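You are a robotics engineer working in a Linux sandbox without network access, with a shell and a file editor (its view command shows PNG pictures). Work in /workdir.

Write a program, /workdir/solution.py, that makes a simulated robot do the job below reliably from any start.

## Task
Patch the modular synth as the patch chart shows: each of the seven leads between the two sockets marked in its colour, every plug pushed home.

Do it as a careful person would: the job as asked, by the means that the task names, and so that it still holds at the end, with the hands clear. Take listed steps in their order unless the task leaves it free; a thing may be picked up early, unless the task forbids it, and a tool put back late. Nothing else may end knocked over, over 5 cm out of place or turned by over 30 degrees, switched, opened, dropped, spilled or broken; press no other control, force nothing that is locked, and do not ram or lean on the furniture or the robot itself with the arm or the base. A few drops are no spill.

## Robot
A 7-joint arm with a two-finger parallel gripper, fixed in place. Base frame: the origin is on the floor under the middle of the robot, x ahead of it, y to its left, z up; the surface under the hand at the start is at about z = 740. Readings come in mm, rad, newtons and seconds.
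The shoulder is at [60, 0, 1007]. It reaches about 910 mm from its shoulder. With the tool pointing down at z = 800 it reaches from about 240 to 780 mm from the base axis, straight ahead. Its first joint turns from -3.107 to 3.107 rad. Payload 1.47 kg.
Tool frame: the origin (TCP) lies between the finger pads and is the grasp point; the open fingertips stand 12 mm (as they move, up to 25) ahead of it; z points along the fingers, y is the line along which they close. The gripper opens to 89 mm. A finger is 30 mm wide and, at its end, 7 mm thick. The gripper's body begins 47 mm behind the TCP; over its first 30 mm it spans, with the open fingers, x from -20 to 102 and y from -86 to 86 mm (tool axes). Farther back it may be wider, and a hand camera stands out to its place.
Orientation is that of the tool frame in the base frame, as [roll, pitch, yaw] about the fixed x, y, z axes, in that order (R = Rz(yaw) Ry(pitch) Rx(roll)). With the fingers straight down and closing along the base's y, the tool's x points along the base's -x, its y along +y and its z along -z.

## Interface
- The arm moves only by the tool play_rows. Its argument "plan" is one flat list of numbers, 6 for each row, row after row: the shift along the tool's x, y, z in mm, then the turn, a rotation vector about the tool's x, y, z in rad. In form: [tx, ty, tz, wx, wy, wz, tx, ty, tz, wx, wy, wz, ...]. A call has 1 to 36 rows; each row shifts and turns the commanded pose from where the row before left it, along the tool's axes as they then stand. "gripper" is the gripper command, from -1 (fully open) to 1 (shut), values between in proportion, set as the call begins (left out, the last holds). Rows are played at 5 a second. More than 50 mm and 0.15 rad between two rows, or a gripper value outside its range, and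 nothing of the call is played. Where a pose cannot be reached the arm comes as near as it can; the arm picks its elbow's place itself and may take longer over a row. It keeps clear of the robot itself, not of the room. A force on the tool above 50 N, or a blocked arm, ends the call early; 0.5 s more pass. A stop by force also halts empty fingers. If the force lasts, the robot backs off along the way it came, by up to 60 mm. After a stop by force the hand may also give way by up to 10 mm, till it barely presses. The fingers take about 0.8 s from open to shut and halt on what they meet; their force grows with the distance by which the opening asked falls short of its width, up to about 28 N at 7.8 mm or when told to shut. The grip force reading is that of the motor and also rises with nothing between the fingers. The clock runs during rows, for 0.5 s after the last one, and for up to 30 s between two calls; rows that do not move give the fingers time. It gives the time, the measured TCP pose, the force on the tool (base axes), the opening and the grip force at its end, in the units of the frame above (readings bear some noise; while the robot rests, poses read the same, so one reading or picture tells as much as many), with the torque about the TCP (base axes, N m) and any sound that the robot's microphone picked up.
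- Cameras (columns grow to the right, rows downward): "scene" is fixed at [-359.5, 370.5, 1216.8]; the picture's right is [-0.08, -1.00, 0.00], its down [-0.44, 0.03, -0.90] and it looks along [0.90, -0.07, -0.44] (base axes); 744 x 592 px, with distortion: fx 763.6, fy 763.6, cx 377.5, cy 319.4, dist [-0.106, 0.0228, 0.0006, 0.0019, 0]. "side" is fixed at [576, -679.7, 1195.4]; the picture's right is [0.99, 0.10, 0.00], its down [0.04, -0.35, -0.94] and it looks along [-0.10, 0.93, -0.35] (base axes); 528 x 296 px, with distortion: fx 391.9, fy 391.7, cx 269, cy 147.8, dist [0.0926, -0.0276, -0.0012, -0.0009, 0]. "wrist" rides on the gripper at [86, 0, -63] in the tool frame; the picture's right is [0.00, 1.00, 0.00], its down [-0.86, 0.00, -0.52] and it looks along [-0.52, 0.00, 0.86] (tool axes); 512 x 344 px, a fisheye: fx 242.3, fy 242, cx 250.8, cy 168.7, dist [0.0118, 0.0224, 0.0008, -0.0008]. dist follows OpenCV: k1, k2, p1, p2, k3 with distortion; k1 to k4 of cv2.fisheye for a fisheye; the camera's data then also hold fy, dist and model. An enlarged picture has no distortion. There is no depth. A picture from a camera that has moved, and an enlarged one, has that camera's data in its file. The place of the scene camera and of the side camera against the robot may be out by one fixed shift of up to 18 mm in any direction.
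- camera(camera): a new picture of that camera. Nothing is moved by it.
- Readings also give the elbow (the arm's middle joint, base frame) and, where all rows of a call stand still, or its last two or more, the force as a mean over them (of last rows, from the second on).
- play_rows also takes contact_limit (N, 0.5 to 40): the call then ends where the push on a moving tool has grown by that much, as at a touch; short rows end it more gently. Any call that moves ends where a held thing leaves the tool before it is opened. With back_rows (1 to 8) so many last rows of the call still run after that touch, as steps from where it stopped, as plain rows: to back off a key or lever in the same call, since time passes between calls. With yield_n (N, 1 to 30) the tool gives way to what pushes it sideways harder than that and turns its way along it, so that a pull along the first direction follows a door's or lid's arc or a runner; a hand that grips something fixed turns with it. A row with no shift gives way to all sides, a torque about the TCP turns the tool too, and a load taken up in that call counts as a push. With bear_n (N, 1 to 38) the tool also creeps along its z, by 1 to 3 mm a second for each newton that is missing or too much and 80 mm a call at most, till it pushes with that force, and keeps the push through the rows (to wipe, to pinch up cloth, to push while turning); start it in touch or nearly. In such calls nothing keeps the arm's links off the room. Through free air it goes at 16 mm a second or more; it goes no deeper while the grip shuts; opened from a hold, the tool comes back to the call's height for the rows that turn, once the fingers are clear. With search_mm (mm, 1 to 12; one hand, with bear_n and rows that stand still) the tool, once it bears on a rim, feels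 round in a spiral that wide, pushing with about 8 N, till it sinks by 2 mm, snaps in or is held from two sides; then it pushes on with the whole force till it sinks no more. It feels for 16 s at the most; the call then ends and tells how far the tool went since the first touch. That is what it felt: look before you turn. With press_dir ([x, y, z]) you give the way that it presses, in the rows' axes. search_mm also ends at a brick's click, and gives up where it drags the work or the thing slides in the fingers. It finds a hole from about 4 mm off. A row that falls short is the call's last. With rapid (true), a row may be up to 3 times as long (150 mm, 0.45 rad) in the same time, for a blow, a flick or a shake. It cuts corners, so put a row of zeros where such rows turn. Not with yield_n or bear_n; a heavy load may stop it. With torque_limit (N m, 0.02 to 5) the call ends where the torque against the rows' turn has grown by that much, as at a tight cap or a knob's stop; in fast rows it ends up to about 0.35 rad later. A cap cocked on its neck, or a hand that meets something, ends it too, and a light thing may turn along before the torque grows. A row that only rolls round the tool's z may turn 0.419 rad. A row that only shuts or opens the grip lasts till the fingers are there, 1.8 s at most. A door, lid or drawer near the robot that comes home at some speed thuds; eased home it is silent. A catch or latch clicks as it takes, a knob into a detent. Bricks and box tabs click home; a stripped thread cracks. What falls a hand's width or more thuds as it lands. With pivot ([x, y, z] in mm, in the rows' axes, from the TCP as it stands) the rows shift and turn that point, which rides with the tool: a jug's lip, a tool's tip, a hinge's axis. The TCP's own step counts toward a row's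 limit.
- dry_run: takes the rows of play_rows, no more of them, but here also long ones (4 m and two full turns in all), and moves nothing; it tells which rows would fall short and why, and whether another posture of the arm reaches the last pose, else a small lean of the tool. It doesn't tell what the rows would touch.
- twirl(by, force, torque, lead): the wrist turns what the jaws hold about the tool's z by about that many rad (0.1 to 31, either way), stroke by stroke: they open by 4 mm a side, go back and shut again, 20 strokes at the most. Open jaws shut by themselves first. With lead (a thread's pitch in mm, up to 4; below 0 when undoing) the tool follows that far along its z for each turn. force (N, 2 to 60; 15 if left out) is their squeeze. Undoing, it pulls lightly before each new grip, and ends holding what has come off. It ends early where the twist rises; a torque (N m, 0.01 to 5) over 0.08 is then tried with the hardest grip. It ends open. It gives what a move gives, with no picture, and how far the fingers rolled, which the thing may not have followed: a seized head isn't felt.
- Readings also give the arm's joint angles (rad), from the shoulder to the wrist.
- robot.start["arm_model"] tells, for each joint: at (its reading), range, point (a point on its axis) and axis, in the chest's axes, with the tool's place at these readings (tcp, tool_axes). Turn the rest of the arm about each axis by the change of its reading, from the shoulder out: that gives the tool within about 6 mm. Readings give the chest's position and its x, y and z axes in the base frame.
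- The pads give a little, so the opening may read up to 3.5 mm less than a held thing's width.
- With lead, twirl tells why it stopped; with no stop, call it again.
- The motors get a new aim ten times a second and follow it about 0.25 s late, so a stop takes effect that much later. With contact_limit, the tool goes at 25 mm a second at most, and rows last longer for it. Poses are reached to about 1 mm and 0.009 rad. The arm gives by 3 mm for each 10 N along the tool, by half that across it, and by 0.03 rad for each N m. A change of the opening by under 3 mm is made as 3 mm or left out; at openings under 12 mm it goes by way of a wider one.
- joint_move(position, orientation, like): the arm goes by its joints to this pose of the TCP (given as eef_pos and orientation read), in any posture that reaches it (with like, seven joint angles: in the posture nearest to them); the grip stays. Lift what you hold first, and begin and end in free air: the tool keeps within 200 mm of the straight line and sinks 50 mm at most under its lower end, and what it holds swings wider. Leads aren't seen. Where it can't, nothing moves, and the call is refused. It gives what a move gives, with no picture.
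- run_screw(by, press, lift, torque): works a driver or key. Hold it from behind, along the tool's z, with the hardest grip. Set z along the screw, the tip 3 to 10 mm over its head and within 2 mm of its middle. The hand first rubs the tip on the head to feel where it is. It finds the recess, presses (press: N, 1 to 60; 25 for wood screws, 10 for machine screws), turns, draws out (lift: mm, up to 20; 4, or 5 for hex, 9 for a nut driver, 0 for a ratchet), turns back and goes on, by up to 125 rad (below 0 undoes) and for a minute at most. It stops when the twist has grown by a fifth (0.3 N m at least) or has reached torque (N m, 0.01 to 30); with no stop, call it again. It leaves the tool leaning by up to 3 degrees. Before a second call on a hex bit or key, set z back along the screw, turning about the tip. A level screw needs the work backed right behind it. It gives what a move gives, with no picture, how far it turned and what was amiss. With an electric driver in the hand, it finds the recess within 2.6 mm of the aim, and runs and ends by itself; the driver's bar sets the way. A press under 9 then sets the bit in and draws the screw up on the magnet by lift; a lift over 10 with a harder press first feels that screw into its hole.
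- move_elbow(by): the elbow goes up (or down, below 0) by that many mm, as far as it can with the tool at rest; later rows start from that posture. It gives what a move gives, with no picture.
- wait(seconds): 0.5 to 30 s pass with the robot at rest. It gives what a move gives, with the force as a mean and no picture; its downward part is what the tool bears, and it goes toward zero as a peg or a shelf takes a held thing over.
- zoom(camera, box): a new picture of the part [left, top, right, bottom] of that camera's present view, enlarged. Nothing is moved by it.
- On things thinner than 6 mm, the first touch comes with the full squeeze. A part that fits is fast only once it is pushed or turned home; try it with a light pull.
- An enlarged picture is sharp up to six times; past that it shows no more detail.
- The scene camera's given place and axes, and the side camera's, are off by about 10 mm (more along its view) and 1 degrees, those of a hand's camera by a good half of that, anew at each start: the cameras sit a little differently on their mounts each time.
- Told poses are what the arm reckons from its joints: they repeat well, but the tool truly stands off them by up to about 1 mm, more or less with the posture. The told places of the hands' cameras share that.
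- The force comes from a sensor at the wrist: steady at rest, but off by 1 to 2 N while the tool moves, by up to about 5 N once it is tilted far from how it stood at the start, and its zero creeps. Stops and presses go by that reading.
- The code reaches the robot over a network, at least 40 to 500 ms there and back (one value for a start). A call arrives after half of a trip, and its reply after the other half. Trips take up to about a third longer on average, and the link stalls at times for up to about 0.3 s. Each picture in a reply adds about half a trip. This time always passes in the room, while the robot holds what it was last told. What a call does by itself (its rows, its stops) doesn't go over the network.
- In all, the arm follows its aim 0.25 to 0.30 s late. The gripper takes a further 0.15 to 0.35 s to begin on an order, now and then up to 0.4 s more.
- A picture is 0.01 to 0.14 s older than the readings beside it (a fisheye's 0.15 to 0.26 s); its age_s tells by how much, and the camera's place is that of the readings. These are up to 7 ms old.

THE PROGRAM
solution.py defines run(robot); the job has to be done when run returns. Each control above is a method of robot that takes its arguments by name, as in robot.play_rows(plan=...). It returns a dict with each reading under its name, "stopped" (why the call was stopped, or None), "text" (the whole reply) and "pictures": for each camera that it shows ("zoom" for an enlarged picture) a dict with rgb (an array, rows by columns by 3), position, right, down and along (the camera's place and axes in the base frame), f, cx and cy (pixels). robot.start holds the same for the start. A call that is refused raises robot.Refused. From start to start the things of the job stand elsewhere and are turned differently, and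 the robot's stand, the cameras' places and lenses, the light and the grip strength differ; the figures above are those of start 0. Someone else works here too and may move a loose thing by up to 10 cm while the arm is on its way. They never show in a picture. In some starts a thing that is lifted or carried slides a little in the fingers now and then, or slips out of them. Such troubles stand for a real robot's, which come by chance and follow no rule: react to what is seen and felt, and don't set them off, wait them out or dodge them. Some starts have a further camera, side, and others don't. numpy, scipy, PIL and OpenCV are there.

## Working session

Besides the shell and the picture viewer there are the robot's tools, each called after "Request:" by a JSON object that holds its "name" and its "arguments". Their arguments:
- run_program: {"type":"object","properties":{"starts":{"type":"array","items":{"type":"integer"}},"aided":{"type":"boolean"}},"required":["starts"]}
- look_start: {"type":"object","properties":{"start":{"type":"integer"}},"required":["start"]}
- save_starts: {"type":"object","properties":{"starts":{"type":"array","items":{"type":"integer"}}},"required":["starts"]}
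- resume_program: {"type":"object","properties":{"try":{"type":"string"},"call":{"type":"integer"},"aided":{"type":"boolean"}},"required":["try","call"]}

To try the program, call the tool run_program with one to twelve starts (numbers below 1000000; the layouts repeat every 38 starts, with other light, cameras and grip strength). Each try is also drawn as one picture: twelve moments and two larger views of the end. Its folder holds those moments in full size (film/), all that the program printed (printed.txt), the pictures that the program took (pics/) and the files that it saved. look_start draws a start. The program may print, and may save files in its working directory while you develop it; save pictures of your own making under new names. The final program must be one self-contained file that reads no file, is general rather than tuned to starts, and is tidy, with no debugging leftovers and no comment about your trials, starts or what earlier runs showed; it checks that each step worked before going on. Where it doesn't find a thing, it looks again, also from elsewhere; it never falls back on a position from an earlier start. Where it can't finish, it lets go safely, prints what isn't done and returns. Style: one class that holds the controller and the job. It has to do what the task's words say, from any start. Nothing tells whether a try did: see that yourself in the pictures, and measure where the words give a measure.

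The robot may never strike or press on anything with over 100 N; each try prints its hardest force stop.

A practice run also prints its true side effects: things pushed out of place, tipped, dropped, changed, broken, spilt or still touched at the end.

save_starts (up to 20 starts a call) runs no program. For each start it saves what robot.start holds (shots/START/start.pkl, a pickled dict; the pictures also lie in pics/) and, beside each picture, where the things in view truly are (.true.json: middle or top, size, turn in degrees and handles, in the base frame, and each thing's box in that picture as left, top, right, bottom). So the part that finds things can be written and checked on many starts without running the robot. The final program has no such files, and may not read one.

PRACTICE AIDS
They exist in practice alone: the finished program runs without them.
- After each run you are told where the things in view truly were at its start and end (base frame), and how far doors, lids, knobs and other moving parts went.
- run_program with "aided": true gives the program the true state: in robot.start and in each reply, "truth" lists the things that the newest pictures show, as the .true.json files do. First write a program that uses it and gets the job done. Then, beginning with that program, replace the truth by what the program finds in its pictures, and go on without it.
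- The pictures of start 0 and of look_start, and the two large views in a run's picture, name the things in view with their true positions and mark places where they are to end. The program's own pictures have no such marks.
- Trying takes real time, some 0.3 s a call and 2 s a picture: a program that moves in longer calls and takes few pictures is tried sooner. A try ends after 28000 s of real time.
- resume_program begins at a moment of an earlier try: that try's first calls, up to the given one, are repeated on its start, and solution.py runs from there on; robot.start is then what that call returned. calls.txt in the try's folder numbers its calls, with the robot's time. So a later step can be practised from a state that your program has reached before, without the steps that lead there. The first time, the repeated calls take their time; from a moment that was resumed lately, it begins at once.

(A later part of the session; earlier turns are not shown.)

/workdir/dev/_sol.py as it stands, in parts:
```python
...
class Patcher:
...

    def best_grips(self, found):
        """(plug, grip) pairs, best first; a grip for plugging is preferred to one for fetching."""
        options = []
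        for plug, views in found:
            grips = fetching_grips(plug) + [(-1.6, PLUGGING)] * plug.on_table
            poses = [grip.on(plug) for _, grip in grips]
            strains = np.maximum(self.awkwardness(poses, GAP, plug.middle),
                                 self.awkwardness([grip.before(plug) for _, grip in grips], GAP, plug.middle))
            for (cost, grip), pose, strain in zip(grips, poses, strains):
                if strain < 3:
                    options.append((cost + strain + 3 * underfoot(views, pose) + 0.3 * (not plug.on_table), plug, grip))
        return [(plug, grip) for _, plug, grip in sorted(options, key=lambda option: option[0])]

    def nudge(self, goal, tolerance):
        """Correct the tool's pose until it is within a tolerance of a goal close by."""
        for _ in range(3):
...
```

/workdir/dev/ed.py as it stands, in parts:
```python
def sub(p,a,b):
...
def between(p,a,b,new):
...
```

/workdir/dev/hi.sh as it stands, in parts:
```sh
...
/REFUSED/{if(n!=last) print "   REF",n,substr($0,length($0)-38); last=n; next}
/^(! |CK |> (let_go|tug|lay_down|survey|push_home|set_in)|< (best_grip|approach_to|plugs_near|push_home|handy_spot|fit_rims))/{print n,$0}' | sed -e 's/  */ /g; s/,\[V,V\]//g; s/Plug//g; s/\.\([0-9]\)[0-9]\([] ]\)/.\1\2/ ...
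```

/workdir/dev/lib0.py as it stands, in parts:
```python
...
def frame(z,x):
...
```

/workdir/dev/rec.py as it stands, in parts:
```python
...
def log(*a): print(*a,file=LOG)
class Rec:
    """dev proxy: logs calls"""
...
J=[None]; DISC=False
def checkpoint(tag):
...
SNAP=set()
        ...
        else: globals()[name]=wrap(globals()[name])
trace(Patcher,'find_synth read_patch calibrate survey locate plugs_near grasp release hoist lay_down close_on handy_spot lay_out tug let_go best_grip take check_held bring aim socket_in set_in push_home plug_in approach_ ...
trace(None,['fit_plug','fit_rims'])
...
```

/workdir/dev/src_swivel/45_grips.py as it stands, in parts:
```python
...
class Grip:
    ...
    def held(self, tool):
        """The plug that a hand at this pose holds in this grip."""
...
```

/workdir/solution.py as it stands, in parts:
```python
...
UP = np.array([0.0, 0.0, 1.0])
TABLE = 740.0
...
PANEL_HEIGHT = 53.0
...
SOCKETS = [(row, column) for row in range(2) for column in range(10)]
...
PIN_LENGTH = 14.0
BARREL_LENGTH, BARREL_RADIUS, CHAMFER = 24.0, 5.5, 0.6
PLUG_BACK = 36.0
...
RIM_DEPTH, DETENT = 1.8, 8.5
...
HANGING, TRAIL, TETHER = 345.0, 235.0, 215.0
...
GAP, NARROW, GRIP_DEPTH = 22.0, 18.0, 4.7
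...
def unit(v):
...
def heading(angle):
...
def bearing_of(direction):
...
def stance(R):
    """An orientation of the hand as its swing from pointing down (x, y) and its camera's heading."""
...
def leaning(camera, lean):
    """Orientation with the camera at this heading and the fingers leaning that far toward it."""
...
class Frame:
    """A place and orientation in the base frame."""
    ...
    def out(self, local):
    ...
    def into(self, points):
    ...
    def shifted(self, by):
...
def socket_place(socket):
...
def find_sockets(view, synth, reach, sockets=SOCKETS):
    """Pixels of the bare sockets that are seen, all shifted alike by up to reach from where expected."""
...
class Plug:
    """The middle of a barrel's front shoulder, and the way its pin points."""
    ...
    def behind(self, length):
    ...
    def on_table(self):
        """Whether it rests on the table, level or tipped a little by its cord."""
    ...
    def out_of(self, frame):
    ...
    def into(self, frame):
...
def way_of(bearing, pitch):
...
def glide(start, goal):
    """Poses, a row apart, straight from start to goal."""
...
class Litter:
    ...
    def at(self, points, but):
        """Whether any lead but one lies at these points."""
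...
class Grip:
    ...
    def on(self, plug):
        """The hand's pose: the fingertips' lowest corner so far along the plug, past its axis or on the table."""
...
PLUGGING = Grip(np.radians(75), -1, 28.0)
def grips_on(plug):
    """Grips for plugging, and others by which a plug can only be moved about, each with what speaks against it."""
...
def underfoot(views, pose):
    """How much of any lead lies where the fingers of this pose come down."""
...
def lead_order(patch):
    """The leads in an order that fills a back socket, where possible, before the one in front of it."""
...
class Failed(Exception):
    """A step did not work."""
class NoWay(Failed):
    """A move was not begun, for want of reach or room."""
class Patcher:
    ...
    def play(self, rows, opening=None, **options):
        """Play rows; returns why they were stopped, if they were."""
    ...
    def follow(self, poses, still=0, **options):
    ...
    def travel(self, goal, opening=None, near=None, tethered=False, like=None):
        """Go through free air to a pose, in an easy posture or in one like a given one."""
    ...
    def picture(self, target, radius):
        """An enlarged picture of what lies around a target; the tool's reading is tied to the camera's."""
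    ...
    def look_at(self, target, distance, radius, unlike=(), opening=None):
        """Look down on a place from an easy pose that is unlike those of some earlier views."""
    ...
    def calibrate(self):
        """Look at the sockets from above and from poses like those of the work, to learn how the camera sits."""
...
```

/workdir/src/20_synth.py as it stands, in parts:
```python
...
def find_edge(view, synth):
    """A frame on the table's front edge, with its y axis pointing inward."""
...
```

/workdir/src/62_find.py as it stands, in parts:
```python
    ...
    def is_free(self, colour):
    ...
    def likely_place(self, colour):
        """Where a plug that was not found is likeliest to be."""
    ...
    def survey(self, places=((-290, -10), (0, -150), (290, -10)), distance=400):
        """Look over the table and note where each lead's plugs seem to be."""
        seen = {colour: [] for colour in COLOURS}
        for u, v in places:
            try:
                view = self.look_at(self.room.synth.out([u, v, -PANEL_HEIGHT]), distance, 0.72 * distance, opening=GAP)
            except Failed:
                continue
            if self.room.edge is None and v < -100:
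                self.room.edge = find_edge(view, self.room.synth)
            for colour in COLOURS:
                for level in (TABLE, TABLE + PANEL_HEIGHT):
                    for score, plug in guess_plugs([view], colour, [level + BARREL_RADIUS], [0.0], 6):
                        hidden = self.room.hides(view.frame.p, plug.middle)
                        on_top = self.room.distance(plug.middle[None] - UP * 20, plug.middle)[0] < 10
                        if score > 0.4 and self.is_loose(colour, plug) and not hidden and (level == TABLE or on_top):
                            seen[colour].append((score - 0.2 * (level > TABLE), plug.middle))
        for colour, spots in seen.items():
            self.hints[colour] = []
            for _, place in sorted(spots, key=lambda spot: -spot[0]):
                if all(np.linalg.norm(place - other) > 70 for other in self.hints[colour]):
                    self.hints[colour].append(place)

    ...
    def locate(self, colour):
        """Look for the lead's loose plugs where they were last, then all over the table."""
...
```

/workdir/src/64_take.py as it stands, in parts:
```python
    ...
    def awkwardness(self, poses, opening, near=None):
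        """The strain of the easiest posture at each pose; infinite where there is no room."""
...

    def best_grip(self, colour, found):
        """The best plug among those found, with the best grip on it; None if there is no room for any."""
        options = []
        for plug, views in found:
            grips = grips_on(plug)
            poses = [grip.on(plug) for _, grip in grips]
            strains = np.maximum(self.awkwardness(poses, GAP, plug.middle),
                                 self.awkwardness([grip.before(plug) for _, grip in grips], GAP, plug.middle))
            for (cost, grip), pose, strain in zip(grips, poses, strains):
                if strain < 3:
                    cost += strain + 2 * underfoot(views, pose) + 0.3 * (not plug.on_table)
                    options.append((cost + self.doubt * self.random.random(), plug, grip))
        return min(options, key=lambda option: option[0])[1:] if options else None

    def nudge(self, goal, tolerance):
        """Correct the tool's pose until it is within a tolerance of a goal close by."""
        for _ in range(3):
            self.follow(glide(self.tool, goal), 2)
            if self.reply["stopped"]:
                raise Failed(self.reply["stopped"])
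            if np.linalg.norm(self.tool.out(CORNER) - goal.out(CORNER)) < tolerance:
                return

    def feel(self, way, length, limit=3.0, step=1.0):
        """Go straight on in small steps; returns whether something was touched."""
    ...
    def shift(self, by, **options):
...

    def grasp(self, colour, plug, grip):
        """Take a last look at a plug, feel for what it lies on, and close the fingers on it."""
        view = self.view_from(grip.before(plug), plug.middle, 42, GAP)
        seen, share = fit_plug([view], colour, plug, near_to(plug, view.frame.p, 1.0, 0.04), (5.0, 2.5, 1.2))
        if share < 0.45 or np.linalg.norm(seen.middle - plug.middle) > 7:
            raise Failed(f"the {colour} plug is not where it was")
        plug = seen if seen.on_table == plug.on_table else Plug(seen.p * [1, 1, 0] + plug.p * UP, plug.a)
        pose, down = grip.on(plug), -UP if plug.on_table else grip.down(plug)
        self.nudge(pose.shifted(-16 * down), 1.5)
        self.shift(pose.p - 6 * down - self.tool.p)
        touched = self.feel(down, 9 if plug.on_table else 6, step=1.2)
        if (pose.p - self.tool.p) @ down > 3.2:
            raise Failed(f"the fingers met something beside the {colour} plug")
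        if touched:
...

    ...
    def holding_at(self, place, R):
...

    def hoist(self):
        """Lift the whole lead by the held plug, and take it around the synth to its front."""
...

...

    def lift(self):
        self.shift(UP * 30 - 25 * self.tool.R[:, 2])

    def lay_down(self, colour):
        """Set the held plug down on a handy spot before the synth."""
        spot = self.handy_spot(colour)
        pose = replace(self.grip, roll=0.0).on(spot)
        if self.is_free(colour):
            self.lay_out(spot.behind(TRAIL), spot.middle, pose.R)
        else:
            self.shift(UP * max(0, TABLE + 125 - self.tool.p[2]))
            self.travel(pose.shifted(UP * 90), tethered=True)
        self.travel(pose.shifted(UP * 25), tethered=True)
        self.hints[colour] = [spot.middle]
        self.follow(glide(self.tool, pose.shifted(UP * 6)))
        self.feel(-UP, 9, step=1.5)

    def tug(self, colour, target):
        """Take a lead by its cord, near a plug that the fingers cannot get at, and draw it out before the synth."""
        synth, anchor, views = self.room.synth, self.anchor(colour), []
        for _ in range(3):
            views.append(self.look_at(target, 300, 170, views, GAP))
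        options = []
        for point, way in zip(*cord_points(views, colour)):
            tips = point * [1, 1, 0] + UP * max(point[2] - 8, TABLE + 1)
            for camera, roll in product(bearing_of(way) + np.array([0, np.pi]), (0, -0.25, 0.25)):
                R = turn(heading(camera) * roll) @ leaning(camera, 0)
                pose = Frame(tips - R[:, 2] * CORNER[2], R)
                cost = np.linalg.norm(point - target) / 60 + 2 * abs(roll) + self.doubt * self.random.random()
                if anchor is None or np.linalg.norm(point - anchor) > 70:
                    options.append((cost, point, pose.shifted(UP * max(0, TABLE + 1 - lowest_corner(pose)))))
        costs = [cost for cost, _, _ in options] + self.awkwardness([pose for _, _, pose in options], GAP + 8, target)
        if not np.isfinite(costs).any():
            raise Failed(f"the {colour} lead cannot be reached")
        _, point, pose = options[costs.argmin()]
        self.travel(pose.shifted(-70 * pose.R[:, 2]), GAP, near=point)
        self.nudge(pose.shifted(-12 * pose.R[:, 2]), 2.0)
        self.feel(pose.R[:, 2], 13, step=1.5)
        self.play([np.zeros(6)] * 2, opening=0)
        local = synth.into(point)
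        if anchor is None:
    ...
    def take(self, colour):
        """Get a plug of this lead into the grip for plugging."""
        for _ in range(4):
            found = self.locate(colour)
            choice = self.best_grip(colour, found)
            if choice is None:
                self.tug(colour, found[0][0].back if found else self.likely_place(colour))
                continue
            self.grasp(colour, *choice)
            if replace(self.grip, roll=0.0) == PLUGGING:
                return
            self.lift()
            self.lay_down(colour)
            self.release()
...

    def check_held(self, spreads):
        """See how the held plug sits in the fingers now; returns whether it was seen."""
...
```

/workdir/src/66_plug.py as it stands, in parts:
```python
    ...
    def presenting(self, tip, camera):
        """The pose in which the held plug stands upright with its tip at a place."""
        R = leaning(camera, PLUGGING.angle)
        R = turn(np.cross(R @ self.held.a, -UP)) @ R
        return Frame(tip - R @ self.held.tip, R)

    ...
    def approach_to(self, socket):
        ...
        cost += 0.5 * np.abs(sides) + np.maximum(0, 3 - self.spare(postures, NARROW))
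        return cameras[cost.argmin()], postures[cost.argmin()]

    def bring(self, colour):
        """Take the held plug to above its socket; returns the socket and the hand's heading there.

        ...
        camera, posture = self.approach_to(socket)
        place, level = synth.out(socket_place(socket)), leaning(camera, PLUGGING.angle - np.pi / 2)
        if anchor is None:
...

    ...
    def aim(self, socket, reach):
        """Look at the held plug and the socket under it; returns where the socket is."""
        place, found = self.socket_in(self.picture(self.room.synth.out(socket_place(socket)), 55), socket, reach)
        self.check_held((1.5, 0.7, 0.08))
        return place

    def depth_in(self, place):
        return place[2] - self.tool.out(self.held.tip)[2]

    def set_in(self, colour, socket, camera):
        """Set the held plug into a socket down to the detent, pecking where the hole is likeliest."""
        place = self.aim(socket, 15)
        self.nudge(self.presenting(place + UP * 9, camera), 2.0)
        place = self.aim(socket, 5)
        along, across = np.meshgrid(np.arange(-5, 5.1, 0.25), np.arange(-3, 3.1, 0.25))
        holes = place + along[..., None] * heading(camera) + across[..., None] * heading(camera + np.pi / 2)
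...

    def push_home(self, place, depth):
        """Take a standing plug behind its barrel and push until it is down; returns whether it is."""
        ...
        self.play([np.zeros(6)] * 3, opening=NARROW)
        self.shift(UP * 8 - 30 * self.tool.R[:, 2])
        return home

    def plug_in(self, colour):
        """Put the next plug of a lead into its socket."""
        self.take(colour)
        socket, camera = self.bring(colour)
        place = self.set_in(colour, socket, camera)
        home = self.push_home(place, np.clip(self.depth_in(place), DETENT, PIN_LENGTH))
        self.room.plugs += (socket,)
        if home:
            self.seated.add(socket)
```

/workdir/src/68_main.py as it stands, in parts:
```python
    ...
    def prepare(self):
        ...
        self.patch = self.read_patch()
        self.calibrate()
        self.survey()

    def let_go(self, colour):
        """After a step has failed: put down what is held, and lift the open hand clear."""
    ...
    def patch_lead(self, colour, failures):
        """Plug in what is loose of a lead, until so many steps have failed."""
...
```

View /tmp/m.png

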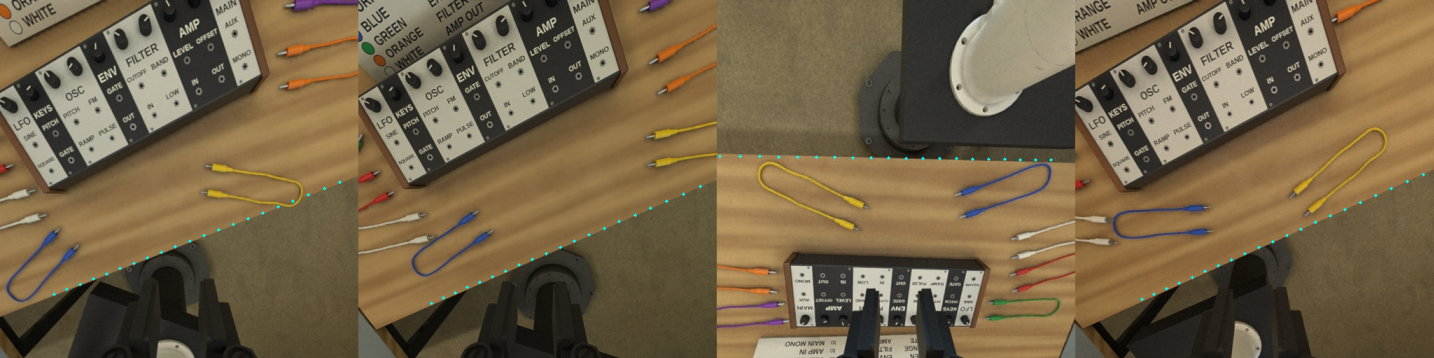

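```bash
cd /workdir/dev && python3 - <<'E'
from ed import *
sub('src/62_find.py','''            if self.room.edge is None and v < -100:
                self.room.edge = find_edge(view, self.room.synth)
''','')
between('src/64_take.py','    def best_grip(','    def nudge(','''    def best_grips(self, found):
        """The plugs found, with the grips on them for which there is room, best first."""
        options = []
        for plug, views in found:
            grips = grips_on(plug)
            poses = [grip.on(plug) for _, grip in grips]
            strains = np.maximum(self.awkwardness(poses, GAP, plug.behind(60)),
                                 self.awkwardness([grip.before(plug) for _, grip in grips], GAP, plug.behind(60)))
            for (cost, grip), pose, strain in zip(grips, poses, strains):
                if strain < 3:
                    cost += strain + 2 * underfoot(views, pose) + 0.3 * (not plug.on_table)
                    options.append((cost + self.doubt * self.random.random(), plug, grip))
        return [option[1:] for option in sorted(options, key=lambda option: option[0])]

''')
between('src/64_take.py','    def grasp(','        seen, share = fit_plug','''    def draw_near(self, options):
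        """Go to before the first of some plugs and grips that there is a way to, and return these."""
        for plug, grip in options[:8]:
            with suppress(NoWay):
                self.travel(grip.before(plug), GAP, near=plug.behind(60))
                return plug, grip
        raise NoWay("there is no way to the plug")

    def grasp(self, colour, plug, grip):
        """Take a last look at a plug, feel for what it lies on, and close the fingers on it."""
        self.play([np.zeros(6)])
        view = self.picture(plug.middle, 42)
''')
between('src/64_take.py','    def hoist(','    def tug(','''    def lift(self):
        self.shift(UP * 30 - 25 * self.tool.R[:, 2])

    def hoist(self):
        """Lift the whole lead by the held plug, and take it around the synth to its front."""
        synth, edge, R = self.room.synth, self.room.edge, leaning(stance(self.tool.R)[2], 0)
        above = self.tool.out(self.held.middle) * [1, 1, 0]
        above = above + edge.R[:, 1] * max(0, 90 - edge.into(above)[1])
        above = above * np.clip(np.linalg.norm(above), 290, 620) / np.linalg.norm(above) + UP * (TABLE + HANGING)
        self.travel(self.holding_at(above, R), near=self.tool.p)
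        u, v, w = synth.into(above)
        if v > -90 and abs(u) > 150:
            with suppress(NoWay):
                self.travel(self.holding_at(synth.out([np.sign(u) * max(abs(u), 250), -130, w]), R))

    def lay_out(self, landing, goal, R):
        """Let the other plug of a free lead come down at a landing, and draw the held one on toward a goal."""
        self.hoist()
        for share, height in ((0, HANGING), (0.1, HANGING - 110), (0.4, 170)):
            place = (landing + share * (goal - landing)) * [1, 1, 0] + UP * (TABLE + height)
            with suppress(NoWay):
                self.travel(self.holding_at(place, R), tethered=share > 0)

    def handy_spot(self, colour):
        """A way for the held plug to lie, not far off, in which it can be taken for plugging."""
        synth, anchor, now = self.room.synth, self.anchor(colour), self.held.out_of(self.tool)
        u, v, angle = (ticks.ravel() for ticks in np.meshgrid(
            np.arange(-340, 341, 20), np.arange(-240, 81, 20), np.radians(np.arange(0, 360, 20))))
        p, a = synth.out(np.column_stack([u, v, 0 * u + BARREL_RADIUS - PANEL_HEIGHT])), way_of(angle, 0 * u)

        def around(alongs, acrosses):
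            along, across = (ticks.reshape(-1, 1, 1) for ticks in np.meshgrid(alongs, acrosses))
            return p - along * a + across * np.cross(UP, a)

        radii = np.hypot(p[:, 0], p[:, 1])
        costs = (12 * self.litter.at(around(np.arange(-10, 45, 6), np.arange(-21, 22, 6)), colour).mean(0)
                 + np.maximum(0, 45 - self.room.on_table(around([-10, 40], [0])).min(0)) / 8
                 + np.abs(radii - np.clip(radii, 330, 640)) / 30
                 + np.linalg.norm((p - now.p)[:, :2], axis=1) / 200 + self.doubt * self.random.random(len(p)))
        if anchor is None:
            costs += 1 - a @ now.a + np.maximum(0, 10 - self.room.on_table(around([90, 150], [-40, 40])).min(0)) / 15
        else:
            cord = p - PLUG_BACK * a - anchor
            length = np.linalg.norm(cord, axis=1)
            costs += np.abs(length - TETHER + 20) / 40 + 9 * (length > TETHER) + 1 - (unit(cord) * a).sum(1)
        best = np.argsort(costs)[:200]
        spots = [Plug(p[k], a[k]) for k in best]
        costs = costs[best] + sum(np.minimum(6, self.awkwardness([grip.on(spot) for spot in spots], GAP + 12))
                                  for grip in (PLUGGING[0], replace(self.grip, roll=0.0)))
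        return spots[costs.argmin()]

    def lay_down(self, colour):
        """Set the held plug down on a handy spot."""
        spot = self.handy_spot(colour)
        pose = replace(self.grip, roll=0.0).on(spot)
        if self.is_free(colour):
            self.travel(pose.shifted(UP * 45), near=self.tool.p, tethered=True)
        else:
            self.shift(UP * max(0, TABLE + 125 - self.tool.p[2]))
            self.travel(pose.shifted(UP * 90), tethered=True)
            self.travel(pose.shifted(UP * 25), tethered=True)
        self.hints[colour] = [spot.middle]
        self.follow(glide(self.tool, pose.shifted(UP * 6)))
        self.feel(-UP, 9, step=1.5)

''')
between('src/64_take.py','            found = self.locate(colour)','            self.lift()\n            self.lay_down','''            found = self.locate(colour)
            options = self.best_grips(found)
            if not options:
                self.tug(colour, found[0][0].back if found else self.likely_place(colour))
                continue
            self.grasp(colour, *self.draw_near(options))
            if self.grip.for_plugging:
                return
''')
sub('src/66_plug.py','R = leaning(camera, PLUGGING.angle)\n','R = leaning(camera, self.grip.angle)\n')
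sub('src/66_plug.py','''        return cameras[cost.argmin()], postures''','''        if cost.min() > 9:
            raise NoWay("there is no room for the hand at the socket")
        return cameras[cost.argmin()], postures''')
between('src/66_plug.py','        place, level = synth.out','    def depth_in(','''        place, level = synth.out(socket_place(socket)), leaning(camera, self.grip.angle - np.pi / 2)
        if anchor is None:
            landing = synth.out([socket_place(socket)[0] + 120 * way, -190, -PANEL_HEIGHT])
            landing += self.room.edge.R[:, 1] * max(0, 35 - self.room.edge.into(landing)[1])
            self.lay_out(landing, place, level)
            self.hints[colour] = [(3 * landing + place) / 4]
        else:
            self.shift(UP * max(0, TABLE + 130 - self.tool.p[2]) + 30 * unit(anchor - self.tool.p))
        before = synth.out([socket_place(socket)[0], 0, 0])
        with suppress(NoWay):
            self.travel(self.holding_at(before - 110 * synth.R[:, 1] + UP * 85, level), tethered=True)
        for back in (60, 35, 0):
            with suppress(NoWay):
                self.travel(self.presenting(place - back * heading(camera) + UP * (75 - 0.5 * back), camera),
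                            tethered=True, like=posture)
                self.nudge(self.presenting(place + UP * 22, camera), 3.0)
                return socket, camera
        raise NoWay("there is no way to the socket")

    def find_socket(self, socket):
        """Where a socket is, as seen between the fingers or else by the bare sockets around it."""
        synth, bare = self.room.synth, set(SOCKETS) - set(self.room.plugs)
        place = synth.out(socket_place(socket))
        for radius, sockets in ((30, [socket]), (120, [other for other in bare if abs(other[1] - socket[1]) <= 3])):
            view = self.picture(place, radius)
            found = find_sockets(view, synth, 4, sockets, 3.5)
            if found:
                rays = view.rays(np.array(list(found.values())))
                seen = view.frame.p + rays * (place[2] - view.frame.p[2]) / rays[:, 2:]
                return place + np.median(seen - synth.out([socket_place(other) for other in found]), 0)
        raise Failed("no socket is seen")

''')
sub('src/66_plug.py','''        place = self.aim(socket, 15)
        self.nudge(self.presenting(place + UP * 9, camera), 2.0)
        place = self.aim(socket, 5)
''','''        self.check_held((1.5, 0.7, 0.08))
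        self.nudge(self.presenting(self.room.synth.out(socket_place(socket)) + UP * 11, camera), 2.0)
        place = self.find_socket(socket)
        self.check_held((1.0, 0.7, 0.08))
''')
between('src/66_plug.py','''        self.shift(UP * 8 - 30 * self.tool.R[:, 2])''',None,'''        return home

    def withdraw(self):
        """Draw the open fingers back from the synth and tip them down, so that no cord stays on the hand."""
        back = -unit(self.tool.R[:, 2] * [1, 1, 0])
        self.shift(UP * 12 + 40 * back)
        for length, lean in ((65, 0.7), (45, 0.5)):
            with suppress(NoWay):
                return self.travel(Frame(self.tool.p + length * back + UP * 30, leaning(bearing_of(-back), lean)),
                                   tethered=True)

    def plug_in(self, colour):
        """Put the next plug of a lead into its socket."""
        self.take(colour)
        socket, camera = self.bring(colour)
        place = self.set_in(colour, socket, camera)
        depth = np.clip(self.depth_in(place), DETENT, PIN_LENGTH)
        home = self.push_home(place, depth) or self.push_home(place, DETENT)
        self.room.plugs += (socket,)
        if home:
            self.seated.add(socket)
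        self.withdraw()
''')
sub('src/68_main.py','''        self.calibrate()
''','''        self.calibrate()
        front = self.look_at(self.room.synth.out([0, -170, -PANEL_HEIGHT]), 400, 290)
        self.room.edge = find_edge(front, self.room.synth)
''')
sub('dev/rec.py','best_grip take check_held bring aim socket_in set_in','draw_near take check_held bring find_socket withdraw set_in')
sub('dev/hi.sh','best_grip|','draw_near|')
E
cat > e6.py <<'E'
def run(robot):
    j=Patcher(Rec(robot)); J[0]=j; J.append(robot.start)
    SNAP.update('grasp withdraw tug let_go'.split())
    try:
        j.prepare(); checkpoint('prepared')
        for colour in lead_order(j.patch):
            j.patch_lead(colour,3); print(colour,[int(s in j.seated) for s in j.patch[colour]],round(j.robot.t),end='; '); checkpoint(colour)
            if not set(j.patch[colour])<=set(j.room.plugs): break
    except Exception as e: print(repr(e)); log(traceback.format_exc())
E
python3 mk.py rec e6; python3 -m pyflakes ../solution.py 2>/dev/null | head
```

```text
1832 lines
```

Request:
{"name": "run_program", "arguments": {"starts": [0,1,2,3,5,8,12,14]}}

```text
start 0: the program ran to its end; ended at 1405 s after 911 calls; force stops 0; side effects: none; picture: runs/031_start0/film.png
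truly, at the start (base frame, mm): red patch lead middle [283.0, 505.0, 742.0]; red patch plug middle [331.0, 419.0, 745.0], turned -135.0 degrees; red patch plug middle [364.0, 448.0, 745.0], turned -135.0 degrees; yellow patch lead middle [489.0, -21.0, 742.0]; yellow patch plug middle [442.0, 67.0, 745.0], turned -162.0 degrees; yellow patch plug middle [485.0, 79.0, 745.0], turned -162.0 degrees; purple patch lead middle [802.0, -9.0, 742.0]; purple patch plug middle [735.0, 65.0, 745.0], turned -148.0 degrees; purple patch plug middle [773.0, 86.0, 745.0], turned -147.0 degrees; blue patch lead middle [153.0, 332.0, 742.0]; blue patch plug middle [233.0, 273.0, 745.0], turned -111.0 degrees; blue patch plug middle [250.0, 314.0, 745.0], turned -111.0 degrees; green patch lead middle [442.0, 588.0, 742.0]; green patch plug middle [495.0, 503.0, 745.0], turned -132.0 degrees; green patch plug middle [526.0, 534.0, 745.0], turned -132.0 degrees; orange patch lead middle [719.0, -47.0, 742.0]
truly, at the end (base frame, mm): red patch lead middle [460.0, 353.0, 846.0]; red patch plug middle [421.0, 322.0, 803.0], turned -115.0 degrees; red patch plug middle [448.0, 298.0, 803.0], turned -36.0 degrees; yellow patch lead middle [463.0, 302.0, 886.0]; yellow patch plug middle [500.0, 252.0, 803.0], turned 53.0 degrees; yellow patch plug middle [396.0, 292.0, 803.0], turned 34.0 degrees; purple patch lead middle [478.0, 302.0, 834.0]; purple patch plug middle [527.0, 229.0, 804.0], turned 52.0 degrees; purple patch plug middle [395.0, 344.0, 803.0], turned -41.0 degrees; blue patch lead middle [481.0, 258.0, 889.0]; blue patch plug middle [422.0, 269.0, 803.0], turned -146.0 degrees; blue patch plug middle [501.0, 200.0, 803.0], turned -129.0 degrees; green patch lead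 middle [531.0, 226.0, 832.0]; green patch plug middle [475.0, 223.0, 803.0], turned -129.0 degrees; green patch plug middle [580.0, 183.0, 803.0], turned -41.0 degrees; orange patch lead middle [573.0, 205.0, 867.0]
purple lead: the purple lead cannot be reached
purple lead: the purple lead cannot be reached
purple [1, 1] 480; red [1, 1] 632; yellow [1, 1] 780; green [1, 1] 943; blue [1, 1] 1093; orange [1, 1] 1239; white [1, 1] 1404;

start 1: the program ran to its end; ended at 799 s after 511 calls; force stops 0; side effects: none; picture: runs/031_start1/film.png
truly, at the start (base frame, mm): red patch lead middle [328.0, 577.0, 744.0]; red patch plug middle [381.0, 492.0, 745.0], turned -138.0 degrees; red patch plug middle [408.0, 523.0, 745.0], turned -50.0 degrees; yellow patch lead middle [671.0, -27.0, 742.0]; yellow patch plug middle [603.0, 46.0, 745.0], turned -148.0 degrees; yellow patch plug middle [641.0, 68.0, 745.0], turned -147.0 degrees; purple patch lead middle [867.0, 93.0, 742.0]; purple patch plug middle [790.0, 156.0, 745.0], turned -140.0 degrees; purple patch plug middle [825.0, 183.0, 745.0], turned -139.0 degrees; blue patch lead middle [307.0, 375.0, 742.0]; blue patch plug middle [372.0, 300.0, 745.0], turned -124.0 degrees; blue patch plug middle [398.0, 335.0, 745.0], turned -124.0 degrees; green patch lead middle [374.0, 606.0, 744.0]; green patch plug middle [451.0, 551.0, 745.0], turned -109.0 degrees; green patch plug middle [476.0, 585.0, 745.0], turned -131.0 degrees; orange patch lead middle [794.0, 31.0, 742.0]
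truly, at the end (base frame, mm): red patch lead middle [549.0, 433.0, 894.0]; red patch plug middle [507.0, 427.0, 803.0], turned -136.0 degrees; red patch plug middle [534.0, 402.0, 813.0], turned -137.0 degrees; yellow patch lead middle [671.0, -28.0, 743.0]; yellow patch plug middle [603.0, 46.0, 745.0], turned -150.0 degrees; yellow patch plug middle [637.0, 64.0, 746.0], turned 35.0 degrees; purple patch lead middle [574.0, 414.0, 865.0]; purple patch plug middle [606.0, 328.0, 803.0], turned 48.0 degrees; purple patch plug middle [483.0, 452.0, 803.0], turned -39.0 degrees; blue patch lead middle [307.0, 375.0, 742.0]; blue patch plug middle [372.0, 300.0, 745.0], turned -124.0 degrees; blue patch plug middle [398.0, 335.0, 745.0], turned -127.0 degrees; green patch lead middle [360.0, 521.0, 745.0]; green patch plug middle [454.0, 542.0, 746.0], turned 114.0 degrees; green patch plug middle [450.0, 564.0, 746.0], turned 106.0 degrees; orange patch lead middle [794.0, 31.0, 743.0]
purple lead: the plug did not stay in its socket
purple lead: the plug did not stay in its socket
purple [1, 1] 403; red lead: the plug did not stay in its socket
red lead: the red lead cannot be reached
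red lead: the red lead cannot be reached
red [1, 0] 798;

start 2: the program ran to its end; ended at 552 s after 403 calls; force stops 0; side effects: none; picture: runs/031_start2/film.png
truly, at the start (base frame, mm): red patch lead middle [503.0, 220.0, 742.0]; red patch plug middle [466.0, 127.0, 745.0], turned 174.0 degrees; red patch plug middle [510.0, 121.0, 745.0], turned 174.0 degrees; yellow patch lead middle [351.0, -404.0, 742.0]; yellow patch plug middle [281.0, -333.0, 745.0], turned -146.0 degrees; yellow patch plug middle [319.0, -310.0, 745.0], turned -145.0 degrees; purple patch lead middle [605.0, -468.0, 742.0]; purple patch plug middle [563.0, -378.0, 745.0], turned -165.0 degrees; purple patch plug middle [606.0, -369.0, 745.0], turned -164.0 degrees; blue patch lead middle [319.0, 95.0, 742.0]; blue patch plug middle [320.0, -4.0, 745.0], turned -164.0 degrees; blue patch plug middle [362.0, 5.0, 745.0], turned -165.0 degrees; green patch lead middle [615.0, 213.0, 742.0]; green patch plug middle [577.0, 121.0, 745.0], turned 174.0 degrees; green patch plug middle [620.0, 114.0, 745.0], turned 174.0 degrees; orange patch lead middle [456.0, -494.0, 742.0]
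truly, at the end (base frame, mm): red patch lead middle [492.0, 3.0, 775.0]; red patch plug middle [519.0, 130.0, 746.0], turned -160.0 degrees; red patch plug middle [385.0, -49.0, 799.0], turned 115.0 degrees; yellow patch lead middle [351.0, -404.0, 742.0]; yellow patch plug middle [281.0, -333.0, 745.0], turned -146.0 degrees; yellow patch plug middle [319.0, -310.0, 745.0], turned -145.0 degrees; purple patch lead middle [449.0, -70.0, 828.0]; purple patch plug middle [441.0, -166.0, 803.0], turned 27.0 degrees; purple patch plug middle [369.0, -6.0, 803.0], turned 0.0 degrees; blue patch lead middle [284.0, 55.0, 743.0]; blue patch plug middle [236.0, -31.0, 745.0], turned -131.0 degrees; blue patch plug middle [260.0, -38.0, 746.0], turned -27.0 degrees; green patch lead middle [615.0, 213.0, 742.0]; green patch plug middle [577.0, 121.0, 745.0], turned 174.0 degrees; green patch plug middle [620.0, 114.0, 745.0], turned 174.0 degrees; orange patch lead middle [456.0, -494.0, 742.0]
purple [1, 1] 186; red lead: the fingers did not close on the red plug's barrel
red lead: no socket is seen
red lead: no socket is seen
red [1, 0] 552;

start 3: the program ran to its end; ended at 985 s after 768 calls; force stops 0; side effects: none; picture: runs/031_start3/film.png
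truly, at the start (base frame, mm): red patch lead middle [507.0, 228.0, 742.0]; red patch plug middle [491.0, 130.0, 745.0], turned -173.0 degrees; red patch plug middle [535.0, 133.0, 745.0], turned -174.0 degrees; yellow patch lead middle [338.0, -301.0, 742.0]; yellow patch plug middle [343.0, -201.0, 745.0], turned 167.0 degrees; yellow patch plug middle [386.0, -213.0, 745.0], turned 167.0 degrees; purple patch lead middle [527.0, -519.0, 742.0]; purple patch plug middle [523.0, -419.0, 745.0], turned 172.0 degrees; purple patch plug middle [566.0, -427.0, 745.0], turned 173.0 degrees; blue patch lead middle [298.0, 48.0, 745.0]; blue patch plug middle [315.0, -50.0, 745.0], turned -152.0 degrees; blue patch plug middle [355.0, -30.0, 745.0], turned 120.0 degrees; green patch lead middle [603.0, 218.0, 742.0]; green patch plug middle [566.0, 126.0, 745.0], turned 174.0 degrees; green patch plug middle [609.0, 119.0, 745.0], turned 174.0 degrees; orange patch lead middle [443.0, -506.0, 742.0]
truly, at the end (base frame, mm): red patch lead middle [562.0, -39.0, 865.0]; red patch plug middle [511.0, -25.0, 803.0], turned -166.0 degrees; red patch plug middle [512.0, -60.0, 803.0], turned -127.0 degrees; yellow patch lead middle [537.0, -64.0, 869.0]; yellow patch plug middle [514.0, -130.0, 803.0], turned 1.0 degrees; yellow patch plug middle [472.0, -26.0, 803.0], turned 8.0 degrees; purple patch lead middle [551.0, -78.0, 869.0]; purple patch plug middle [515.0, -165.0, 803.0], turned -4.0 degrees; purple patch plug middle [510.0, 10.0, 803.0], turned -59.0 degrees; blue patch lead middle [504.0, -115.0, 889.0]; blue patch plug middle [473.0, -61.0, 803.0], turned -170.0 degrees; blue patch plug middle [476.0, -166.0, 803.0], turned -177.0 degrees; green patch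 lead middle [531.0, -174.0, 883.0]; green patch plug middle [475.0, -131.0, 803.0], turned -178.0 degrees; green patch plug middle [517.0, -235.0, 803.0], turned -136.0 degrees; orange patch lead middle [518.0, -215.0, 883.0]
purple [1, 1] 180; red [1, 1] 316; yellow [1, 1] 450; green [1, 1] 581; blue [1, 1] 724; orange [1, 1] 855; white [1, 1] 985;

start 5: the program ran to its end; ended at 1049 s after 706 calls; force stops 0; side effects: none; picture: runs/031_start5/film.png
truly, at the start (base frame, mm): red patch lead middle [517.0, 242.0, 742.0]; red patch plug middle [484.0, 148.0, 745.0], turned 177.0 degrees; red patch plug middle [528.0, 143.0, 745.0], turned 176.0 degrees; yellow patch lead middle [297.0, -313.0, 742.0]; yellow patch plug middle [313.0, -214.0, 745.0], turned 160.0 degrees; yellow patch plug middle [354.0, -231.0, 745.0], turned 161.0 degrees; purple patch lead middle [523.0, -513.0, 744.0]; purple patch plug middle [538.0, -415.0, 745.0], turned -111.0 degrees; purple patch plug middle [572.0, -429.0, 745.0], turned 163.0 degrees; blue patch lead middle [367.0, 52.0, 742.0]; blue patch plug middle [351.0, -33.0, 745.0], turned 167.0 degrees; blue patch plug middle [393.0, -46.0, 745.0], turned 160.0 degrees; green patch lead middle [592.0, 229.0, 742.0]; green patch plug middle [598.0, 130.0, 745.0], turned -161.0 degrees; green patch plug middle [640.0, 142.0, 745.0], turned -161.0 degrees; orange patch lead middle [478.0, -487.0, 743.0]
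truly, at the end (base frame, mm): red patch lead middle [542.0, -51.0, 863.0]; red patch plug middle [489.0, -29.0, 803.0], turned -159.0 degrees; red patch plug middle [490.0, -64.0, 803.0], turned -167.0 degrees; yellow patch lead middle [519.0, -69.0, 857.0]; yellow patch plug middle [491.0, -134.0, 803.0], turned 2.0 degrees; yellow patch plug middle [450.0, -29.0, 803.0], turned -59.0 degrees; purple patch lead middle [525.0, -82.0, 875.0]; purple patch plug middle [491.0, -169.0, 803.0], turned 6.0 degrees; purple patch plug middle [489.0, 6.0, 803.0], turned -61.0 degrees; blue patch lead middle [424.0, -25.0, 806.0]; blue patch plug middle [451.0, -64.0, 803.0], turned -163.0 degrees; blue patch plug middle [421.0, -126.0, 746.0], turned -13.0 degrees; green patch lead middle [492.0, -161.0, 837.0]; green patch plug middle [452.0, -134.0, 803.0], turned -177.0 degrees; green patch plug middle [492.0, -239.0, 803.0], turned -85.0 degrees; orange patch lead middle [462.0, -477.0, 743.0]
purple [1, 1] 208; red [1, 1] 365; yellow lead: the fingers met something beside the yellow plug
yellow [1, 1] 544; green [1, 1] 692; blue lead: the blue lead cannot be reached
blue lead: the blue lead cannot be reached
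blue lead: the blue plug could not be taken
blue [1, 0] 1048;

start 8: the program ran to its end; ended at 573 s after 461 calls; force stops 0; side effects: none; picture: runs/031_start8/film.png
truly, at the start (base frame, mm): red patch lead middle [515.0, 183.0, 742.0]; red patch plug middle [482.0, 90.0, 745.0], turned 175.0 degrees; red patch plug middle [525.0, 85.0, 745.0], turned 175.0 degrees; yellow patch lead middle [317.0, -362.0, 742.0]; yellow patch plug middle [270.0, -274.0, 745.0], turned -162.0 degrees; yellow patch plug middle [313.0, -262.0, 745.0], turned -161.0 degrees; purple patch lead middle [511.0, -578.0, 743.0]; purple patch plug middle [521.0, -479.0, 745.0], turned -109.0 degrees; purple patch plug middle [563.0, -492.0, 745.0], turned -180.0 degrees; blue patch lead middle [374.0, 20.0, 742.0]; blue patch plug middle [319.0, -62.0, 745.0], turned 161.0 degrees; blue patch plug middle [360.0, -78.0, 745.0], turned 160.0 degrees; green patch lead middle [592.0, 182.0, 742.0]; green patch plug middle [593.0, 83.0, 745.0], turned -163.0 degrees; green patch plug middle [636.0, 93.0, 745.0], turned -163.0 degrees; orange patch lead middle [530.0, -508.0, 743.0]
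truly, at the end (base frame, mm): red patch lead middle [541.0, -82.0, 869.0]; red patch plug middle [491.0, -58.0, 803.0], turned -170.0 degrees; red patch plug middle [492.0, -93.0, 803.0], turned -168.0 degrees; yellow patch lead middle [516.0, -95.0, 871.0]; yellow patch plug middle [492.0, -163.0, 803.0], turned 2.0 degrees; yellow patch plug middle [452.0, -59.0, 803.0], turned -21.0 degrees; purple patch lead middle [531.0, -110.0, 868.0]; purple patch plug middle [493.0, -198.0, 803.0], turned 2.0 degrees; purple patch plug middle [491.0, -23.0, 803.0], turned 24.0 degrees; blue patch lead middle [374.0, 20.0, 742.0]; blue patch plug middle [319.0, -62.0, 745.0], turned 159.0 degrees; blue patch plug middle [360.0, -78.0, 745.0], turned 159.0 degrees; green patch lead middle [429.0, -172.0, 783.0]; green patch plug middle [453.0, -164.0, 803.0], turned -179.0 degrees; green patch plug middle [405.0, -297.0, 746.0], turned -9.0 degrees; orange patch lead middle [436.0, -479.0, 744.0]
purple [1, 1] 175; red [1, 1] 310; yellow [1, 1] 438; green lead: the green lead cannot be reached
green lead: the green lead cannot be reached
green lead: the green lead cannot be reached
green [1, 0] 573;

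start 12: the program ran to its end; ended at 254 s after 184 calls; force stops 0; side effects: none; picture: runs/031_start12/film.png
truly, at the start (base frame, mm): red patch lead middle [404.0, 240.0, 742.0]; red patch plug middle [413.0, 141.0, 745.0], turned -159.0 degrees; red patch plug middle [455.0, 154.0, 745.0], turned -160.0 degrees; yellow patch lead middle [244.0, -307.0, 742.0]; yellow patch plug middle [266.0, -209.0, 745.0], turned 157.0 degrees; yellow patch plug middle [306.0, -228.0, 745.0], turned 158.0 degrees; purple patch lead middle [503.0, -485.0, 742.0]; purple patch plug middle [475.0, -390.0, 745.0], turned -174.0 degrees; purple patch plug middle [518.0, -386.0, 745.0], turned -173.0 degrees; blue patch lead middle [231.0, 91.0, 742.0]; blue patch plug middle [243.0, -8.0, 745.0], turned -158.0 degrees; blue patch plug middle [285.0, 7.0, 745.0], turned -158.0 degrees; green patch lead middle [512.0, 201.0, 742.0]; green patch plug middle [490.0, 103.0, 745.0], turned -177.0 degrees; green patch plug middle [534.0, 103.0, 745.0], turned -177.0 degrees; orange patch lead middle [407.0, -493.0, 742.0]
truly, at the end (base frame, mm): red patch lead middle [404.0, 240.0, 742.0]; red patch plug middle [413.0, 141.0, 745.0], turned -159.0 degrees; red patch plug middle [455.0, 154.0, 745.0], turned -160.0 degrees; yellow patch lead middle [245.0, -307.0, 743.0]; yellow patch plug middle [266.0, -209.0, 745.0], turned 155.0 degrees; yellow patch plug middle [307.0, -229.0, 746.0], turned -23.0 degrees; purple patch lead middle [415.0, -79.0, 821.0]; purple patch plug middle [429.0, -168.0, 803.0], turned 77.0 degrees; purple patch plug middle [302.0, -28.0, 751.0], turned -50.0 degrees; blue patch lead middle [231.0, 90.0, 743.0]; blue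 patch plug middle [243.0, -8.0, 745.0], turned -161.0 degrees; blue patch plug middle [275.0, 2.0, 746.0], turned -167.0 degrees; green patch lead middle [512.0, 201.0, 742.0]; green patch plug middle [490.0, 103.0, 745.0], turned -177.0 degrees; green patch plug middle [534.0, 103.0, 745.0], turned -177.0 degrees; orange patch lead middle [407.0, -493.0, 742.0]
purple lead: there is no way to the socket
purple lead: there is no way to the socket
purple lead: there is no way to the socket
purple [0, 1] 254;

start 14: the program ran to its end; ended at 555 s after 446 calls; force stops 0; side effects: none; picture: runs/031_start14/film.png
truly, at the start (base frame, mm): red patch lead middle [472.0, 167.0, 744.0]; red patch plug middle [429.0, 73.0, 745.0], turned 162.0 degrees; red patch plug middle [472.0, 72.0, 745.0], turned 165.0 degrees; yellow patch lead middle [236.0, -392.0, 742.0]; yellow patch plug middle [212.0, -295.0, 745.0], turned -176.0 degrees; yellow patch plug middle [256.0, -294.0, 745.0], turned -176.0 degrees; purple patch lead middle [562.0, -542.0, 742.0]; purple patch plug middle [500.0, -464.0, 745.0], turned -152.0 degrees; purple patch plug middle [539.0, -445.0, 745.0], turned -151.0 degrees; blue patch lead middle [255.0, -28.0, 742.0]; blue patch plug middle [224.0, -122.0, 745.0], turned 178.0 degrees; blue patch plug middle [268.0, -126.0, 745.0], turned 177.0 degrees; green patch lead middle [521.0, 163.0, 744.0]; green patch plug middle [516.0, 70.0, 745.0], turned -77.0 degrees; green patch plug middle [547.0, 63.0, 745.0], turned 79.0 degrees; orange patch lead middle [386.0, -579.0, 742.0]
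truly, at the end (base frame, mm): red patch lead middle [511.0, -79.0, 835.0]; red patch plug middle [460.0, -61.0, 803.0], turned -166.0 degrees; red patch plug middle [456.0, -96.0, 803.0], turned 167.0 degrees; yellow patch lead middle [374.0, -141.0, 805.0]; yellow patch plug middle [447.0, -165.0, 803.0], turned 5.0 degrees; yellow patch plug middle [275.0, -203.0, 749.0], turned -92.0 degrees; purple patch lead middle [492.0, -120.0, 869.0]; purple patch plug middle [443.0, -200.0, 803.0], turned -5.0 degrees; blue patch lead middle [255.0, -28.0, 742.0]; blue patch plug middle [224.0, -122.0, 745.0], turned 178.0 degrees; blue patch plug middle [268.0, -126.0, 745.0], turned 177.0 degrees; green patch lead middle [470.0, 132.0, 743.0]; green patch plug middle [510.0, 45.0, 746.0], turned -140.0 degrees; green patch plug middle [544.0, 61.0, 745.0], turned -144.0 degrees; orange patch lead middle [386.0, -579.0, 742.0]; orange patch plug middle [365.0, -482.0, 745.0], turned -178.0 degrees
purple [1, 1] 182; red [1, 1] 340; yellow lead: there is no way to the socket
yellow lead: there is no way to the socket
yellow lead: there is no way to the socket
yellow [0, 1] 555;
```

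```bash
cd /workdir; python3 dev/montage.py /tmp/m.png 2 0.9 $(ls runs/031_start0/d_* | tail -1) $(ls runs/031_start3/d_* | tail -1); grep -c snap runs/031_start0/log.txt runs/031_start3/log.txt; sed -i "s/(let_go|tug|lay_down|survey|push_home|set_in)/(let_go|tug|lay_down|survey|set_in)/; s/|approach_to//" dev/hi.sh; bash dev/hi.sh 031_start1 'CK .* prepared' 90
```

```text
runs/031_start0/log.txt:14
runs/031_start3/log.txt:14
 CK 35 prepared
40 < plugs_near [[([781.8 164.6 745.1],[-0.6 0.7 -0. ])],[([816.5 191.7 744.9],[-0.6 0.7 0. ])]]
42 < draw_near [([781.8 164.6 745.1],[-0.6 0.7 -0. ]),Grip(105,-1,4,0)]
50 > lay_down purple
50 < handy_spot ([606.3 128.1 745.4],[-0.5 0.8 0. ])
60 < plugs_near [[([602.7 126.5 745.4],[-0.7 0.6 -0.0])]]
62 < draw_near [([602.7 126.5 745.4],[-0.7 0.6 -0.0]),Grip(75,-1,28,0)]
   rims 1.1
81 > set_in purple [1,5] 0.78
   rims 1.8 1.9 1.5
101 < push_home True
111 < plugs_near [[([431.1 312.5 744.7],[-0.7 -0.4 -0.5])]]
114 < draw_near [([431.1 312.5 744.7],[-0.7 -0.4 -0.5]),Grip(75,-1,28,0)]
   rims 1.2
128 > set_in purple [1,0] 0.78
   rims 1.9 2.0 1.8
142 ! push_home Failed: the plug did not stay in its socket
142 ! plug_in Failed: the plug did not stay in its socket
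142 > let_go purple
150 < plugs_near [[([482.2 451.5 796.3],[-0.0 0.0 -1. ])]]
153 < draw_near [([482.2 451.5 796.3],[-0.0 0.0 -1. ]),Grip(75,-1,28,-60)]
   rims 1.9
169 > set_in purple [1,0] 0.78
   rims 1.9 1.8 1.6
184 ! push_home Failed: the plug did not stay in its socket
184 ! plug_in Failed: the plug did not stay in its socket
184 > let_go purple
192 < plugs_near [[([481.8 451.0 794.3],[ 0.1 0.0 -0.9])]]
192 > tug purple [477.9 449.8 830.1]
217 < plugs_near [[([474.8 315.2 750.0],[ 0.0 -0.7 -0.7])]]
219 < draw_near [([474.8 315.2 750.0],[ 0.0 -0.7 -0.7]),Grip(75,-1,28,0)]
   rims 1.5
233 > set_in purple [1,0] 0.78
   rims 1.8 1.9 1.6
252 < push_home True
254 CK 255 purple
261 < plugs_near [[([413.8 513.9 745.0],[ 0.6 -0.7 -0.0])],[([387.1 483.2 744.9],[ 0.6 -0.7 -0. ])]]
264 < draw_near [([387.1 483.2 744.9],[ 0.6 -0.7 -0. ]),Grip(75,-1,28,0)]
   rims 1.0
284 > set_in red [1,1] 0.78
   rims 1.8 1.7 1.7
302 < push_home True
312 < plugs_near [[([509.5 250.3 744.5],[-0.3 -0.7 -0.5])]]
314 < draw_near [([509.5 250.3 744.5],[-0.3 -0.7 -0.5]),Grip(75,-1,28,0)]
   rims 1.3
328 > set_in red [1,2] 0.78
   rims 1.8 1.9 1.6
342 ! push_home Failed: the plug did not stay in its socket
342 ! plug_in Failed: the plug did not stay in its socket
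342 > let_go red
353 < plugs_near []
362 < plugs_near []
362 > survey [[0,-120],[-290,-10],[290,-10]]
380 < plugs_near []
380 > survey [[-170,30],[170,30],[-250,-170],[250,-170]]
401 < plugs_near []
410 < plugs_near []
410 > tug red [435.7 356.7 768.9]
419 ! tug Failed: the red lead cannot be reached
419 ! take Failed: the red lead cannot be reached
419 ! plug_in Failed: the red lead cannot be reached
419 > let_go red
431 < plugs_near []
440 < plugs_near []
449 < plugs_near []
449 > survey [[0,-120],[-290,-10],[290,-10]]
467 < plugs_near []
467 > survey [[-170,30],[170,30],[-250,-170],[250,-170]]
488 < plugs_near []
497 < plugs_near []
497 > tug red [435.7 356.7 768.9]
507 ! tug Failed: the red lead cannot be reached
507 ! take Failed: the red lead cannot be reached
507 ! plug_in Failed: the red lead cannot be reached
507 > let_go red
510 CK 511 red
```

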